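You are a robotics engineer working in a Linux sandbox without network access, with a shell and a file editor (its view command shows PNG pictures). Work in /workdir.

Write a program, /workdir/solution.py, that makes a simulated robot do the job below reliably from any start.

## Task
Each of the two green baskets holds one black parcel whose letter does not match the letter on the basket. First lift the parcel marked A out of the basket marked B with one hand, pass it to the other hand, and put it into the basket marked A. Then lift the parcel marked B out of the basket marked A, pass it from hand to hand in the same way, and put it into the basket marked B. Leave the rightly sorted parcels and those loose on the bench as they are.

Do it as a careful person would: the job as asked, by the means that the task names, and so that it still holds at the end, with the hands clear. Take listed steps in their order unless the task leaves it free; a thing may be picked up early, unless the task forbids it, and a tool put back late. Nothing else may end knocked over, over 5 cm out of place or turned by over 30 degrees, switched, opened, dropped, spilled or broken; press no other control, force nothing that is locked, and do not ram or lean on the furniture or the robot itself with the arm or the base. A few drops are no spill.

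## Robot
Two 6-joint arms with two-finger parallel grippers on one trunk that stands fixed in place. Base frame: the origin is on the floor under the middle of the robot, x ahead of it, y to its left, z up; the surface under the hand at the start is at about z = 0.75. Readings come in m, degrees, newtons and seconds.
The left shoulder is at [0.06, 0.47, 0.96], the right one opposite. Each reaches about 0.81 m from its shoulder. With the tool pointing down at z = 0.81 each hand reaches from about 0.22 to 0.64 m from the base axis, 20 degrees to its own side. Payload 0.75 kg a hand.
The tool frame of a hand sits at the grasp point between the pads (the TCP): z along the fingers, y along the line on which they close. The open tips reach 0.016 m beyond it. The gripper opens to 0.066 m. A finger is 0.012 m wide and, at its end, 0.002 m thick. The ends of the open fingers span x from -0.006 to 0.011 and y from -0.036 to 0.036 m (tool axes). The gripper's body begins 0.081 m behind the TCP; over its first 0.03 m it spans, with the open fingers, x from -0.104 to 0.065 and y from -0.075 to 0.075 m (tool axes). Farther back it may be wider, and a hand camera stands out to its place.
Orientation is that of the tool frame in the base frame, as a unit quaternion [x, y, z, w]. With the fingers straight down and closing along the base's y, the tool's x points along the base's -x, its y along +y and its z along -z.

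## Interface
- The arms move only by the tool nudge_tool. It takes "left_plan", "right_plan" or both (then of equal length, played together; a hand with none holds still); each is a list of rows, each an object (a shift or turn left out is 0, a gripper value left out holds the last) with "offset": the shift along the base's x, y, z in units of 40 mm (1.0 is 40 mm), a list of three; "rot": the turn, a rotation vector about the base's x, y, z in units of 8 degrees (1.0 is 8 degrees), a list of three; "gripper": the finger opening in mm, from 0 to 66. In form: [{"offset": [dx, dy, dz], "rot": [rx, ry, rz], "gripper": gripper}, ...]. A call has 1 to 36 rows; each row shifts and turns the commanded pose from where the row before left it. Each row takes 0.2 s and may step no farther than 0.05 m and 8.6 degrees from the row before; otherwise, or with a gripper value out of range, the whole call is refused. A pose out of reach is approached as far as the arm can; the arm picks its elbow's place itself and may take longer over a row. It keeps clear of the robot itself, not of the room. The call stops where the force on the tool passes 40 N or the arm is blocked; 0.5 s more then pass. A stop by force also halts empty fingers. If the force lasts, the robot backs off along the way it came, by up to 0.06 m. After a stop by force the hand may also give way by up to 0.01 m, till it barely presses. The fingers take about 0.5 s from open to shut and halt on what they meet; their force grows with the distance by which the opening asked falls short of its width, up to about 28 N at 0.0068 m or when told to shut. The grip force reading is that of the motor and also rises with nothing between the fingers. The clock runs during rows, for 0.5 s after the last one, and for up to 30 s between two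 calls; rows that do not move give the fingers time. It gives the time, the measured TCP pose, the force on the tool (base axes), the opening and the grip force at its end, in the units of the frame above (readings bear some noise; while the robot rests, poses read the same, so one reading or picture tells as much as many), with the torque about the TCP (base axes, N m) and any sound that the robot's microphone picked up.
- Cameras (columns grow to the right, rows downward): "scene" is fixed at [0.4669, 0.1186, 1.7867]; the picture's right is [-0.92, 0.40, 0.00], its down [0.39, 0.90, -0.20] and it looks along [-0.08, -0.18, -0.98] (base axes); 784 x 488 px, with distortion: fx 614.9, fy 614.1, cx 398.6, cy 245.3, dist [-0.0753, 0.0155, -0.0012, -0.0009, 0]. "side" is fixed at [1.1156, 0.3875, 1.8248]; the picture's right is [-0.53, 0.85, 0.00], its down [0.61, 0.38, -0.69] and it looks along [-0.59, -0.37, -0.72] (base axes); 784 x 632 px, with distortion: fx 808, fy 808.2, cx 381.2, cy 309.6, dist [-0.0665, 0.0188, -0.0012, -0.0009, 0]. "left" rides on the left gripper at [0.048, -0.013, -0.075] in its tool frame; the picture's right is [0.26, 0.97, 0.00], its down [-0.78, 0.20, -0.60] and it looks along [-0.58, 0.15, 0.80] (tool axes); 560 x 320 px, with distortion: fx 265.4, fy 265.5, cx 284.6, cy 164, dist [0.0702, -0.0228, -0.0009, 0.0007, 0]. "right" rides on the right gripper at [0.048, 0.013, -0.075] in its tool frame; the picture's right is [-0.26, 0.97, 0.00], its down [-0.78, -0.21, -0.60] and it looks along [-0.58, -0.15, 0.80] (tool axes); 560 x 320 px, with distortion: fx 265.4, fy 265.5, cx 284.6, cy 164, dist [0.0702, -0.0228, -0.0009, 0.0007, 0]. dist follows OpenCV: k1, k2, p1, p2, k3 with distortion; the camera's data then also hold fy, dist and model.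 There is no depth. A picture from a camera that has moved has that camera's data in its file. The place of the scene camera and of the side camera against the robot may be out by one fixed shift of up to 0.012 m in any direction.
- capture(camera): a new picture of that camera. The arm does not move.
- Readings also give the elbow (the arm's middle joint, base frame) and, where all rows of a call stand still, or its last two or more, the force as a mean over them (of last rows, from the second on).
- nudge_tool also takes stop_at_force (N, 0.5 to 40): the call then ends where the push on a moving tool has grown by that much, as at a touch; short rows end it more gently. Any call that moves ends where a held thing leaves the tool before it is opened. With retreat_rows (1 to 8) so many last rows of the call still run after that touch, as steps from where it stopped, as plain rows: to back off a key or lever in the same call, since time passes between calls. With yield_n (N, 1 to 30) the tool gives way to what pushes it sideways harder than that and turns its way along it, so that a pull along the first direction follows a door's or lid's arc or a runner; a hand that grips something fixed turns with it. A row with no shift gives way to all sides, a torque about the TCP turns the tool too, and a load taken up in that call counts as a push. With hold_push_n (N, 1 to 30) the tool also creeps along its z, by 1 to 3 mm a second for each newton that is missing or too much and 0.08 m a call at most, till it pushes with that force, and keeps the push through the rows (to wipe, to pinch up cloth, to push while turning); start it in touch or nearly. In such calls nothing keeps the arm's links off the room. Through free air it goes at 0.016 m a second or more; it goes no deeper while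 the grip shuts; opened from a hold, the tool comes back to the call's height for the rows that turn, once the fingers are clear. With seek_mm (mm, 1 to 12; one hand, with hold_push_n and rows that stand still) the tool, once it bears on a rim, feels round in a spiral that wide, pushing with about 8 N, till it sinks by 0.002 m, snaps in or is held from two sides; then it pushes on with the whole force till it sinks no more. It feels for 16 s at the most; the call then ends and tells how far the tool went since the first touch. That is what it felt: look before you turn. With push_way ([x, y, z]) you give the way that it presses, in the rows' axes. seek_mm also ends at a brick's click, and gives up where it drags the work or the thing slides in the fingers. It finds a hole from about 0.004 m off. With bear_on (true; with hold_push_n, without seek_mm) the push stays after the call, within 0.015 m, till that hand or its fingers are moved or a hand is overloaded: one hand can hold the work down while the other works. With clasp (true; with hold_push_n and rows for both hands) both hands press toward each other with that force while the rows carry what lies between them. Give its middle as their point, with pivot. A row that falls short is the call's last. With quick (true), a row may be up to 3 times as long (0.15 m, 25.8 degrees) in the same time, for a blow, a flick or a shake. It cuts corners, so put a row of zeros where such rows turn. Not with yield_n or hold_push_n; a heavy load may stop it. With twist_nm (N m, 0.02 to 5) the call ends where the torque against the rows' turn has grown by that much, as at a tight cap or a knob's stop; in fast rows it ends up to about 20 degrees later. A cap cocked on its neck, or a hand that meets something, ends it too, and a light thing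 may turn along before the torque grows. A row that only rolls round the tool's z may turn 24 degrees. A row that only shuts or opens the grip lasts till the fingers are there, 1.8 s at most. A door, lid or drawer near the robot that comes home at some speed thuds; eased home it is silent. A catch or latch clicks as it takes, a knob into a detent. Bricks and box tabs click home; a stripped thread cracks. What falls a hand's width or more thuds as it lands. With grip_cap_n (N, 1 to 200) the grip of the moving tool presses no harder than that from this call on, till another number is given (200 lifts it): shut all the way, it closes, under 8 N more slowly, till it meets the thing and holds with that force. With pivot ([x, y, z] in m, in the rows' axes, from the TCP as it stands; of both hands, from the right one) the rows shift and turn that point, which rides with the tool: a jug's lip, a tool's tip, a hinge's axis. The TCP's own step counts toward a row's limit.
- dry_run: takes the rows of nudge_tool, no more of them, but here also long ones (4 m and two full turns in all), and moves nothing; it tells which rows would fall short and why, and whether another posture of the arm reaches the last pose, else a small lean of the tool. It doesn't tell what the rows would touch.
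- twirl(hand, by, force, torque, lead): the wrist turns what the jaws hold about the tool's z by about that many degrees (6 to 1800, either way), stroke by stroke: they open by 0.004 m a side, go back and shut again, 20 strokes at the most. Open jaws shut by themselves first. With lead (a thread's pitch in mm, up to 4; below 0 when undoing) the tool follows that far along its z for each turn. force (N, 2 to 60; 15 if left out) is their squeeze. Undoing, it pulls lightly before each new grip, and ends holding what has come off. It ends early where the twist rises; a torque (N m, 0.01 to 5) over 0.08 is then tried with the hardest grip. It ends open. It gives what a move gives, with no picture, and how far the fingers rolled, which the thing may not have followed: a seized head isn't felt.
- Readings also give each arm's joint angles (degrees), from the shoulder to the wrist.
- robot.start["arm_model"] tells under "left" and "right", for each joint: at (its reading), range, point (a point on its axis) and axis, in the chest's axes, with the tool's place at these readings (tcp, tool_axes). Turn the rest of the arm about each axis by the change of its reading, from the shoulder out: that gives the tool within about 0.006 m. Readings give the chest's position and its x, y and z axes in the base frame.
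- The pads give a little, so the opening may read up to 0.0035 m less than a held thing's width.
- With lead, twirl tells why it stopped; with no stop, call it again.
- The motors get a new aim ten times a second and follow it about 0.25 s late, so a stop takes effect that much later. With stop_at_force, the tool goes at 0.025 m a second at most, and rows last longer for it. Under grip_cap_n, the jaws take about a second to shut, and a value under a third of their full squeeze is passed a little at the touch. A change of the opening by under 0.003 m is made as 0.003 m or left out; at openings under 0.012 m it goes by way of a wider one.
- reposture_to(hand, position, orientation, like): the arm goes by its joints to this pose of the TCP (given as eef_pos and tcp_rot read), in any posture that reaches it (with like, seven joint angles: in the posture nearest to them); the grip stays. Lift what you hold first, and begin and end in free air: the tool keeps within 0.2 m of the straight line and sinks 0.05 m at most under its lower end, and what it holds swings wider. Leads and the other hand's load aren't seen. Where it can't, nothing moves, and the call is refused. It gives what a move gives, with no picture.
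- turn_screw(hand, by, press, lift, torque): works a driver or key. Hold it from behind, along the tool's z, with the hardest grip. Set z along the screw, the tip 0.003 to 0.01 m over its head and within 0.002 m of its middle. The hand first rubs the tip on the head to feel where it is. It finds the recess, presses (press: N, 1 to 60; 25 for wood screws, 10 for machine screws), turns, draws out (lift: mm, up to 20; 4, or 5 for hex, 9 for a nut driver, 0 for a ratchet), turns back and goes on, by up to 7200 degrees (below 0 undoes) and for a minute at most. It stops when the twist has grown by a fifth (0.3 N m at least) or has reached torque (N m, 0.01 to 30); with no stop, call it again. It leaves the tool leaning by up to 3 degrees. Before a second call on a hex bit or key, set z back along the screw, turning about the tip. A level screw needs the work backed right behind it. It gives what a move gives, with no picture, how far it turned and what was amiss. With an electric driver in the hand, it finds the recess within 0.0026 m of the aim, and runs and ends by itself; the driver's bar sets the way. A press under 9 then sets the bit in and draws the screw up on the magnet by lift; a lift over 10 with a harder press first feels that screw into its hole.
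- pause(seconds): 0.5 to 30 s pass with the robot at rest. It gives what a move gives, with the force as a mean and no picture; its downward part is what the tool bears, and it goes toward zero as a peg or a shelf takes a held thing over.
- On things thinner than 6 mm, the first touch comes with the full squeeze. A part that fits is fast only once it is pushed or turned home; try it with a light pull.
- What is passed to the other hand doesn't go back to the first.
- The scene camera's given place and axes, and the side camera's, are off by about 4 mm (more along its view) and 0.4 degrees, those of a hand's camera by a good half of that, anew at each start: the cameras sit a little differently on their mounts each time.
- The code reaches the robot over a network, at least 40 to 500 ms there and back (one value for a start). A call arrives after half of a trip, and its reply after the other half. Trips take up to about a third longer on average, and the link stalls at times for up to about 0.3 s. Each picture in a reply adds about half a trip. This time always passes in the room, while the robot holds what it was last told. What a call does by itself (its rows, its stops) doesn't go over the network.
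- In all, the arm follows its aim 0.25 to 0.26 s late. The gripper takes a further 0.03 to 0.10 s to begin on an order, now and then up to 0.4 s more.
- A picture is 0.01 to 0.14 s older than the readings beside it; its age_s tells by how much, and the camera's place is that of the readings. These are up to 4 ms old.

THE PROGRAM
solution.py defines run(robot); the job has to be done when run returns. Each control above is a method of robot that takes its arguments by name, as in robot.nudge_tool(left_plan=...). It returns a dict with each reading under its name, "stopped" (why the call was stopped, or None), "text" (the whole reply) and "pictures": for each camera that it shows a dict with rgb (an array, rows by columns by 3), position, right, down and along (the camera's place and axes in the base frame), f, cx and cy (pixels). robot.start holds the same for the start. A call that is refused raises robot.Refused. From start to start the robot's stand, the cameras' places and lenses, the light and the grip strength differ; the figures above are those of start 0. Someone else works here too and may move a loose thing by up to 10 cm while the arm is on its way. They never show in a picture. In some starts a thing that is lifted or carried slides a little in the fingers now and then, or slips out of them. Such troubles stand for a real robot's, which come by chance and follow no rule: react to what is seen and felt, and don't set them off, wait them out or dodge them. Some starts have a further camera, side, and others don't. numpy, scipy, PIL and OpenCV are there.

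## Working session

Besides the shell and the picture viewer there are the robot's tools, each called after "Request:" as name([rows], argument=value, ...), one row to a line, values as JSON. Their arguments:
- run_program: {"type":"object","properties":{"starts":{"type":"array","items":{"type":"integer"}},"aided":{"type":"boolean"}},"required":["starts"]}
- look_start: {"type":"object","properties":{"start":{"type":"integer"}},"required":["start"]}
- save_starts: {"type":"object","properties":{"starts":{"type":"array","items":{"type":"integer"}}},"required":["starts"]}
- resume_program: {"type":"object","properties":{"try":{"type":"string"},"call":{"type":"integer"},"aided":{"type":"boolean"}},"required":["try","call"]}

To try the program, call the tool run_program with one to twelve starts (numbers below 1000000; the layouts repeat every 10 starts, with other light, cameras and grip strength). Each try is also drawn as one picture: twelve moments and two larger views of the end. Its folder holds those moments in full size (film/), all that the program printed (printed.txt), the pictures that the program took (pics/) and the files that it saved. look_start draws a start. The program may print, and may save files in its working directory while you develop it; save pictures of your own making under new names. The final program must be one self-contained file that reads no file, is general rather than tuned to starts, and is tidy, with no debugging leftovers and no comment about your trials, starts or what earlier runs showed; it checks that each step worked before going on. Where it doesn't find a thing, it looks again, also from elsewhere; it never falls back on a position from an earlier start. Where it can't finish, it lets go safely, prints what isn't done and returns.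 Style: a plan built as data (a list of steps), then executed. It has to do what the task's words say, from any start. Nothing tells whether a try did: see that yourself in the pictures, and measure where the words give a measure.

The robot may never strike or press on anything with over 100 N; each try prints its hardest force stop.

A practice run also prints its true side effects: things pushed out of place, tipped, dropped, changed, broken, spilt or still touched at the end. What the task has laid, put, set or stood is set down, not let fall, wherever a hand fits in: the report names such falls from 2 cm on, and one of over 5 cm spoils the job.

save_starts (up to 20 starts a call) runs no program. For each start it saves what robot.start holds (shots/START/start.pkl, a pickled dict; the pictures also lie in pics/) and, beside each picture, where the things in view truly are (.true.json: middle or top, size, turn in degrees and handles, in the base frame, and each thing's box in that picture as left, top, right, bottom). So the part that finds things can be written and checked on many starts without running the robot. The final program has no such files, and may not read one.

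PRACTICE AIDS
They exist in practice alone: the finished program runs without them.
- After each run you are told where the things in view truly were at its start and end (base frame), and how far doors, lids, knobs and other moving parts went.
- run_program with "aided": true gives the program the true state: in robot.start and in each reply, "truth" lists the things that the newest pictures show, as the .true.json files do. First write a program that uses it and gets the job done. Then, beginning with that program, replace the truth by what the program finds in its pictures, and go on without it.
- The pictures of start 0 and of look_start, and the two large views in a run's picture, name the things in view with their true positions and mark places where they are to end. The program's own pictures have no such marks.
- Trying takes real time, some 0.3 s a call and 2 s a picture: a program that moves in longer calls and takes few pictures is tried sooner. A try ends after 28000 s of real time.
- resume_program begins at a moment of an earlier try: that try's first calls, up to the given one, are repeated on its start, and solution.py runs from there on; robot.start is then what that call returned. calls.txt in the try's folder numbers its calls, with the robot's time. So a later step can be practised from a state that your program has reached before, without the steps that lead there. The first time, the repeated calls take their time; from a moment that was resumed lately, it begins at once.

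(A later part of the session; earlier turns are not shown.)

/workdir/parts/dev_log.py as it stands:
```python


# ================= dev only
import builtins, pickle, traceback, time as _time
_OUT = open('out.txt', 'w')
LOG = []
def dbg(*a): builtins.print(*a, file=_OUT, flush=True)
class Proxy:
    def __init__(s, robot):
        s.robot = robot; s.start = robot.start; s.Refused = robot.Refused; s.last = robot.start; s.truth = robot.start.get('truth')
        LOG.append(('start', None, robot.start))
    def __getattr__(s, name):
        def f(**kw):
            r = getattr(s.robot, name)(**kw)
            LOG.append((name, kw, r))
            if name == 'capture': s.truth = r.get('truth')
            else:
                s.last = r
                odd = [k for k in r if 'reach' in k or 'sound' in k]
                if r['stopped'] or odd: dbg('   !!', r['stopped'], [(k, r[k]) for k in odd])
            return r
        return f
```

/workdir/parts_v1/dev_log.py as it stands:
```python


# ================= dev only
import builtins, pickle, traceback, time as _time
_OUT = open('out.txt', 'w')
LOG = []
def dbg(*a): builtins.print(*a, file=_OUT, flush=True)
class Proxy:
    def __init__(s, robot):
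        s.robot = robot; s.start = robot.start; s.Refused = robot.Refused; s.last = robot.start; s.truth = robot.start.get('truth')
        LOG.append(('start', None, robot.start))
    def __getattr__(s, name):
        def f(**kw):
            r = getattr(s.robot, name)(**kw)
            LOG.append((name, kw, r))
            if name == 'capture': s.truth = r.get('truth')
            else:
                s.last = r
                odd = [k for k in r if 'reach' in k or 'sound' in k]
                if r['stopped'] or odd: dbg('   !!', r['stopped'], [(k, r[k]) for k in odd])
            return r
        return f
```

```bash
cd /workdir && ls && wc -l parts/*.py && cat build.sh && cat parts/p1_base.py
```

```text
build.sh
chk.py
devlib.py
dump.py
dump2.py
final.py
geo.py
kin.py
lg.sh
lslog.py
lt.py
m2.py
mont.py
motion_dev.py
ov.py
parts
parts_v1
pics
probe1.py
runs
seg_dev.py
shots
solution.py
start0
t_disc.py
t_let.py
t_plan.py
t_rim.py
t_seq.py
t_side.py
t_sum.py
t_survey.py
t_truth.py
t_zoom.py
view
   38 parts/dev_fault.py
   22 parts/dev_log.py
   70 parts/dev_tail.py
  242 parts/p1_base.py
  193 parts/p2_arms.py
  504 parts/p3_vision.py
  181 parts/p4_plan.py
  330 parts/p5_job.py
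 1580 total
#!/bin/bash
cd /workdir; cat parts/p[1-5]_*.py > final.py
if [ "$1" = final ]; then cp final.py solution.py; else cat final.py parts/dev_log.py parts/dev_tail.py > solution.py; fi
if [ "$1" = fault ]; then cat parts/dev_fault.py >> solution.py; echo "FAULT_KINDS = $2; FAULT_SEED = ${3:-0}" >> solution.py; fi
(cd /tmp && python -c "
import sys; sys.path.insert(0,'/workdir'); import solution; print(len(solution.HAND_POINTS),'hand points')") && wc -l final.py
"""Sort two misplaced parcels: each is lifted out, passed to the other hand and set down.

Baskets, parcels, hands and cameras form one uncertain model that every picture refines.
Grips and resting places are searched for in that model, and every step checks its outcome.
"""
import itertools

import cv2
import numpy as np
from numpy.lib.stride_tricks import sliding_window_view
from scipy.ndimage import grey_opening, map_coordinates, maximum_filter1d, uniform_filter
from scipy.spatial import ConvexHull
from scipy.spatial.transform import Rotation

HANDS = ("left", "right")
UP = np.array([0.0, 0.0, 1.0])
DEG = np.pi / 180
BENCH_HEIGHT = 0.75
RANDOM = np.random.default_rng(1)


class Trouble(Exception):
    """A step did not work out."""


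# ---------------------------------------------------------------- geometry

def turn(vector):
    """Rotation matrix (or a stack of them) of a rotation vector."""
    vector = np.asarray(vector, float)
    return cv2.Rodrigues(vector)[0] if vector.ndim == 1 else Rotation.from_rotvec(vector).as_matrix()


def turn_of(matrix):
    return Rotation.from_matrix(matrix).as_rotvec()


def about(axis, angles):
    return turn(np.multiply.outer(angles, np.eye(3)[axis]))


def rigid(position=(0, 0, 0), rotation=np.eye(3)):
    """Homogeneous pose (or a stack of them)."""
    pose = np.zeros(np.broadcast_shapes(np.shape(position)[:-1], np.shape(rotation)[:-2]) + (4, 4))
    pose[..., :3, :3], pose[..., :3, 3], pose[..., 3, 3] = rotation, position, 1
    return pose


def inverse(pose):
    return np.linalg.inv(pose)


def apply(pose, points):
    """Rows of points, carried by a pose or by each of a stack of poses."""
    return points @ np.swapaxes(pose[..., :3, :3], -1, -2) + pose[..., None, :3, 3]


def unit(vectors):
    return vectors / np.maximum(np.linalg.norm(vectors, axis=-1, keepdims=True), 1e-12)


def heading(vector):
    return np.arctan2(vector[1], vector[0])


def ramp(value, low, high):
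    return np.clip((value - low) / (high - low), 0, 1)


def box_distance(points, half, radius):
    """Signed distance to a rounded box or rectangle round the origin."""
    beyond = np.abs(points) - half + radius
    return np.linalg.norm(np.maximum(beyond, 0), axis=-1) + np.minimum(beyond.max(-1), 0) - radius


def box_corners(low, high):
    return np.array(list(itertools.product(*zip(low, high))), float)


def spread_of(millimetres, degrees):
    """Standard deviations of a pose, from one or three values each for its shift and its turn."""
    return np.r_[np.ones(3) * millimetres / 1000, np.ones(3) * degrees * DEG]


def minimise(cost, low, high, draws=3000, near=None):
    """The cheapest numbers between low and high that a shrinking random search finds, and their cost."""
    low, high = np.array(low), np.array(high)
    trials = RANDOM.uniform(low, high, (draws, len(low))) if near is None else np.clip([near], low, high)
    for scale in (0.08, 0.06, 0.04, 0.03, 0.02, 0.012, 0.007, 0.0)[0 if near is None else 3:]:
        costs = np.concatenate([cost(batch) for batch in np.array_split(trials, len(trials) // 600 + 1)])
        best = trials[np.argsort(costs)[:30]]
        offspring = np.resize(best, (450, len(low))) + RANDOM.normal(size=(450, len(low))) * (high - low) * scale
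        trials = np.vstack([best, np.clip(offspring, low, high)])
    return best[0], costs.min()


# ---------------------------------------------------------------- the uncertain model

class Belief:
    """Mean and covariance of the corrections to all poses and sizes."""

    def __init__(self):
        self.mean, self.cov = np.zeros(0), np.zeros((0, 0))

    def add(self, spread):
        slots = len(self.mean) + np.arange(len(spread))
        self.mean, self.cov = np.pad(self.mean, (0, len(slots))), np.pad(self.cov, (0, len(slots)))
        self.loosen(slots, spread)
        return slots

    def loosen(self, slots, spread):
        self.cov[slots, slots] += np.square(spread)

    def forget(self, slots, spread, keep=0.0):
        self.mean[slots] *= keep
        self.cov[slots] *= keep
        self.cov[:, slots] *= keep
        self.loosen(slots, np.sqrt(1 - keep ** 2) * spread)


class Frame:
    """An uncertain pose that rides on a parent frame."""

    def __init__(self, belief, parent, base, spread):
        self.belief, self.parent, self.base = belief, parent, base
        self.slots = belief.add(spread)

    def attach(self, parent, base, spread):
        self.parent, self.base = parent, base
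        self.belief.forget(self.slots, spread)

    def local(self, state=None):
        change = (self.belief.mean if state is None else state)[self.slots]
        return self.base @ rigid(change[:3], turn(change[3:]))

    def pose(self, state=None):
        return self.parent.pose(state) @ self.local(state) if self.parent else self.local(state)

    def depends_on(self):
        return list(self.slots) + (self.parent.depends_on() if self.parent else [])


class Body(Frame):
    """A convex thing with its origin under its middle and its x along its length."""

    def __init__(self, belief, parent, base, spread, size):
        super().__init__(belief, parent, base, spread)
        self.nominal, self.shape_slots = np.r_[size, self.ROUNDING], belief.add(self.SHAPE_SPREAD)
        self.looks_like_a = 0.0

    def shape(self, state=None):
        """Length, width, height and the radius of the corners."""
        return self.nominal + (self.belief.mean if state is None else state)[self.shape_slots]

    def size(self):
        return self.shape()[:3]

    def middle(self):
        return apply(self.pose(), UP * self.size() / 2)[0]

    def vertices(self, state=None):
        shape = self.shape(state)
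        return apply(self.pose(state), self.CORNERS * shape[:3] + self.CURVES * shape[3] + self.INSETS)

    def depends_on(self):
        return super().depends_on() + list(self.shape_slots)

    def evidence(self, letter):
        return self.looks_like_a if letter == "A" else -self.looks_like_a

    def outline(self, eye):
        """Points of the outline seen from eye, as weights of the vertices, and their outward normals."""
        vertices, pose, size = self.vertices(), self.pose(), self.size()
        near = np.clip(apply(inverse(pose), eye)[0], size * (-0.5, -0.5, 0), size * (0.5, 0.5, 1))
        axes = np.linalg.svd((apply(pose, near) - eye))[2]
        seen = (vertices - eye) @ axes.T
        ring = cv2.convexHull((seen[:, 1:] / seen[:, :1]).astype(np.float32), returnPoints=False).ravel()
        start, end = ring, np.roll(ring, -1)
        sides = vertices[end] - vertices[start]
        lengths = np.linalg.norm(np.cross(sides, unit(vertices[start] - eye)), axis=1)
        marks = (np.arange(self.SAMPLES) + 0.5) / self.SAMPLES * lengths.sum()
        side = np.searchsorted(np.cumsum(lengths), marks)
        rest = ((np.cumsum(lengths)[side] - marks) / lengths[side])[:, None]
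        weights = np.eye(len(vertices))[start[side]] * rest + np.eye(len(vertices))[end[side]] * (1 - rest)
        normals = unit(np.cross(sides, vertices[start] - eye))[side]
        return weights, normals * np.sign(normals @ (eye - self.middle()))[:, None]

    def in_line(self, eye, points, margin):
        """Which lines of sight through the points meet this body's box."""
        local = inverse(self.pose() @ rigid(UP * self.size() / 2))
        origin, half = apply(local, eye), self.size() / 2 + margin
        rays = apply(local, points) - origin + 1e-12
        first, second = (-half - origin) / rays, (half - origin) / rays
        return np.maximum(np.minimum(first, second).max(1), 0) < np.maximum(first, second).min(1)


class Parcel(Body):
    SAMPLES, ROUNDING, SHAPE_SPREAD, INSETS = 64, 0.008, (0.012, 0.01, 0.01, 0.003), 0
    SIGNS = np.repeat(box_corners((-1, -1, -1), (1, 1, 1)), 7, axis=0)
    CORNERS = (SIGNS + UP) / 2
    CURVES = SIGNS * (np.tile(unit(box_corners((0, 0, 0), (1, 1, 1))[1:]), (8, 1)) - 1)
    BULK = np.array(list(itertools.product(*(np.linspace(-0.44, 0.44, count) for count in (9, 4, 4))))) + UP / 2

    def distance(self, points):
        half = self.size() / 2
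        return box_distance(apply(inverse(self.pose()), points) - UP * half, half, 0.003)


class Basket(Body):
    SAMPLES, ROUNDING, SHAPE_SPREAD = 160, 0.034, (0.003, 0.003, 0.001, 0.002)
    card = 0.0, None
    SIZE, RIM, TAPER, FLOOR = (0.336, 0.266, 0.099), 0.013, 0.016, 0.004
    ARCS = (np.repeat(np.arange(4), 5) + np.tile(np.linspace(0.001, 0.999, 5), 4)) * np.pi / 2
    RING = np.c_[np.cos(ARCS), np.sin(ARCS), np.zeros(20)]
    CORNERS = np.vstack([np.sign(RING) / 2 + UP, np.sign(RING) / 2 + UP, np.sign(RING) / 2])
    CURVES = np.tile(RING - np.sign(RING), (3, 1))
    INSETS = -np.vstack([0.007 * RING, 0 * RING + 0.008 * UP, np.sign(RING) * (RIM + TAPER - 0.003)])

    def outside(self, points):
        """How far points lie outside the inner face of the wall (below 0: within it)."""
        local, size = apply(inverse(self.pose()), points), self.size()
        taper = self.TAPER * (1 - ramp(local[..., 2], 0, size[2]))
        return box_distance(local[..., :2], size[:2] / 2 - self.RIM, self.ROUNDING - self.RIM / 2) + taper

    def contains(self, point):
        return self.outside(point)[0] < 0

    def top(self):
        return self.pose()[2, 3] + self.size()[2]

    def walls(self):
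        """A point high on the inside of each wall, the one farthest from the robot first."""
        reach = self.size() / 2 - self.RIM
        points = apply(self.pose(), np.array([(1, 0, 2), (-1, 0, 2), (0, 1, 2), (0, -1, 2)]) * reach)
        return points[np.argsort(-points[:, 0])]

    def card_distance(self, points):
        local = inverse(self.pose())
        card = apply(local, self.card[1])[0]
        across = np.argmax(np.abs(card[:2]) / self.size()[:2])
        half = np.where(np.arange(3) == across, 0.006, (0.04, 0.04, 0.028))
        return box_distance(apply(local, points) - card, half, 0)
```

```bash
cd /workdir && cat parts/p2_arms.py
```

```text
# ---------------------------------------------------------------- arms

DOWN = np.diag([-1.0, 1.0, -1.0])
FULL_OPENING = 0.066


def hand_parts(opening):
    """Corners of the convex parts of a hand in its tool frame; the two fingers come first."""
    finger = [(x, opening / 2 + y, z)
              for z, back, front, thick in ((0.016, -0.006, 0.011, 0.002), (0.0, -0.011, 0.014, 0.008),
                                            (-0.04, -0.027, 0.027, 0.026), (-0.07, -0.028, 0.028, 0.028))
              for x in (back, front) for y in (0.0, thick)]
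    return [np.array(finger), np.array(finger) * (1, -1, 1),
            box_corners((-0.017, -0.076, -0.099), (0.021, 0.076, -0.077)),
            box_corners((0.02, -0.024, -0.097), (0.066, 0.024, -0.075)),
            box_corners((-0.113, -0.026, -0.139), (-0.02, 0.026, -0.098)),
            box_corners((-0.036, -0.03, -0.2), (0.025, 0.03, -0.097))]


class Arm(Frame):
    """One arm. As a frame it is the hand's true pose: the reading with its estimated error."""

    FRICTION = np.array([0.19, 1.15, 0.42, 0.18, 0.26, 0.26]) * DEG
    ERROR = spread_of(4, 2.5)
    REACH = 0.588

    def __init__(self, belief, name, start):
        super().__init__(belief, None, np.eye(4), self.ERROR)
        model, self.name = start["arm_model"][name], name
        chest = rigid(start["chest position"], np.transpose(start["chest axes"]))
        self.moving = [i for i, (low, high) in enumerate(model["range"]) if high > low]
        self.home = np.array(model["at"])[self.moving] * DEG
        self.points = apply(chest, np.array(model["point"])[self.moving])
        self.axes = unit(np.array(model["axis"])[self.moving] @ chest[:3, :3].T)
        self.tool = chest @ rigid(model["tcp"], turn(turn_of(np.transpose(model["tool_axes"]))))
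        self.shoulder = self.points[1]
        chain = [self.shoulder, self.points[2], self.points[4], self.tool[:3, 3]]
        self.upper, self.fore, self.hand = np.linalg.norm(np.diff(chain, axis=0), axis=1)
        self.side = np.sign(self.shoulder[1])
        self.slack, self.lag = np.zeros(6), np.zeros(6)
        self.camera = None
        self.read(start)

    def forward(self, joints):
        """Tool pose and Jacobian."""
        pose, axes, points = np.eye(4), [], []
        for axis, point, angle in zip(self.axes, self.points, joints - self.home):
            axes.append(pose[:3, :3] @ axis)
            points.append(pose[:3, :3] @ point + pose[:3, 3])
            rotation = turn(axis * angle)
            pose = pose @ rigid(point - rotation @ point, rotation)
        pose = pose @ self.tool
        return pose, np.c_[np.cross(axes, pose[:3, 3] - points), axes].T

    def solve(self, goal, joints):
        for _ in range(20):
            pose, jacobian = self.forward(joints)
            miss = np.r_[goal[:3, 3] - pose[:3, 3], turn_of(goal[:3, :3] @ pose[:3, :3].T)]
            if np.abs(miss).max() < 2e-5:
                break
            joints = joints + np.linalg.solve(jacobian.T @ jacobian + 1e-5 * np.eye(6), jacobian.T @ miss)
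        return joints

    def read(self, reply):
        self.base = rigid(reply[self.name + "_eef_pos"],
                          Rotation.from_quat(reply[self.name + "_tcp_rot"]).as_matrix())
        self.joints = self.solve(self.base, np.array(reply[self.name + "_joint angles"])[self.moving] * DEG)
        self.opening, self.elbow = reply[self.name + "_opening"], np.array(reply[self.name + "_elbow"])

    def wrist(self, poses):
        return poses[..., :3, 3] - self.hand * poses[..., :3, 2]

    def margin(self, poses):
        """How well poses lie within the reach and the wrist's ranges, in metres (below 0: outside)."""
        offset = self.wrist(poses) - self.shoulder
        span, way = np.linalg.norm(offset, axis=-1), unit(offset)
        bend = np.arccos(np.clip((span ** 2 + self.fore ** 2 - self.upper ** 2) / (2 * span * self.fore), -1, 1))
        forearm = way * np.cos(bend)[..., None] + np.cross(unit(np.cross(UP, way)), way) * np.sin(bend)[..., None]
        pitch = np.arccos(np.clip(np.sum(forearm * poses[..., :3, 2], -1), -1, 1))
        roll = np.arccos(np.clip(np.sum(unit(np.cross(forearm, poses[..., :3, 2])) * poses[..., :3, 1], -1), -1, 1))
        angles = np.minimum.reduce([pitch - 15 * DEG, 120 * DEG - pitch, 162 * DEG - roll])
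        return np.minimum.reduce([self.REACH - span, span - 0.2, 0.1 * angles])

    def route(self, goals, step):
        """Joint angles row by row through the goals; the wrist rolls the way that its range allows."""
        route, start = [self.joints], self.base
        for goal in goals:
            swing = np.cross(start[:3, 2], goal[:3, 2])
            swing = unit(swing) * np.arctan2(np.linalg.norm(swing), start[:3, 2] @ goal[:3, 2])
            twist = turn_of((turn(swing) @ start[:3, :3]).T @ goal[:3, :3])[2]
            for twist in (twist, twist - np.sign(twist) * 2 * np.pi):
                count = int(max(np.linalg.norm(goal[:3, 3] - start[:3, 3]) / step,
                                np.hypot(np.linalg.norm(swing), twist) / (6.5 * DEG))) + 1
                leg = [route[-1]]
                for part in np.arange(1, count + 1) / count:
                    rotation = turn(swing * part) @ start[:3, :3] @ turn(UP * twist * part)
                    wrist = self.wrist(start) * (1 - part) + self.wrist(goal) * part - self.shoulder
                    wrist *= min(1, (self.REACH + 0.008) / np.linalg.norm(wrist))
                    leg.append(self.solve(rigid(self.shoulder + wrist + self.hand * rotation[:, 2], rotation), leg[-1]))
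                if abs(leg[-1][5]) < np.pi:
                    break
            route, start = route + leg[1:], goal
        return route[1:]

    def rows(self, route):
        """Rows along a route; each joint is led by the play that its friction takes up."""
        slack, anchor, rows = self.slack.copy(), self.joints.copy(), []
        last = self.forward(self.joints + slack)[0]
        for joints in route:
            turning = np.abs(joints - anchor) > 0.12 * DEG
            slack[turning] = (np.sign(joints - anchor) * self.FRICTION)[turning]
            anchor[turning] = joints[turning]
            pose = self.forward(joints + slack)[0]
            rows.append(row_between(last, pose))
            last = pose
        self.aim = route[-1] + slack, slack
        return rows

    def arrive(self, reply):
        """Take the readings after a move and keep track of how far the command is ahead of the joints."""
        joints, pose = self.joints, self.base
        self.read(reply)
        aim, lead = self.aim
        self.slack = np.clip(aim - self.joints, -self.FRICTION, self.FRICTION)
        carried = (self.joints - joints) * np.sign(lead) > 0.4 * DEG
        self.slack[carried] = lead[carried]
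        self.lag = aim - self.joints - self.slack
        if reply["stopped"]:
            self.slack, self.lag = np.zeros(6), np.zeros(6)
        moved = np.linalg.norm(self.base[:3, 3] - pose[:3, 3]) + 0.2 * np.linalg.norm(self.joints - joints)
        self.belief.forget(self.slots, self.ERROR, keep=np.exp(-moved / 0.6))

    def parts(self):
        """Corners of the convex parts of the whole arm in the base frame."""
        cube = box_corners((-0.045,) * 3, (0.045,) * 3)
        links = (self.shoulder, self.elbow), (self.elbow, self.wrist(self.base))
        return ([apply(self.pose(), part) for part in hand_parts(self.opening)]
                + [np.vstack([cube + one, cube + other]) for one, other in links])


def row_between(start, end):
    shift, rotation = end[:3, 3] - start[:3, 3], turn_of(end[:3, :3] @ start[:3, :3].T)
    shift *= min(1, 0.049 / (np.linalg.norm(shift) + 1e-9))
    rotation *= min(1, 8.5 * DEG / (np.linalg.norm(rotation) + 1e-9))
    return {"offset": (shift / 0.04).tolist(), "rot": (rotation / (8 * DEG)).tolist()}


class Mover:
    """Sends moves to the robot and keeps the arms' readings up to date."""

    def __init__(self, robot, arms):
        self.robot, self.arms = robot, arms

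    def call(self, plans, moving=()):
        try:
            reply = self.robot.nudge_tool(**{arm.name + "_plan": rows for arm, rows in plans.items()})
        except self.robot.Refused as refusal:
            raise Trouble(f"the move was refused: {refusal}") from refusal
        for arm in self.arms:
            arm.arrive(reply) if arm in moving else arm.read(reply)
        return reply["stopped"]

    def follow(self, readings, step):
        """Take each arm through its list of poses, given as they would be read."""
        routes = {arm: arm.route(poses, step) for arm, poses in readings.items()}
        count = max(map(len, routes.values()))
        for first in range(0, count, 36):
            rows = range(first, min(first + 36, count))
            stopped = self.call({arm: arm.rows([route[min(row, len(route) - 1)] for row in rows])
                                 for arm, route in routes.items()}, routes)
            if stopped:
                raise Trouble(stopped)

    def move(self, goals, step=0.03, within=0.012):
        """Take each hand through its list of true poses and correct where it came to rest."""
        readings = {arm: [pose @ inverse(arm.pose()) @ arm.base for pose in poses] for arm, poses in goals.items()}
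        for _ in range(3):
            self.follow(readings, step)
            readings = {arm: poses[-1:] for arm, poses in readings.items()
                        if np.linalg.norm(arm.base[:3, 3] - poses[-1][:3, 3]) > within}
            if not readings:
                break

    def relax(self, arm):
        """Take back the part of the command with which the hand presses on something."""
        rest = arm.joints + arm.slack
        self.call({arm: [row_between(arm.forward(rest + arm.lag)[0], arm.forward(rest)[0])]})
        arm.lag = np.zeros(6)

    def grip(self, arm, opening):
        self.call({arm: [{"gripper": float(np.clip(opening, 0, FULL_OPENING) * 1000)}] * 3})
```

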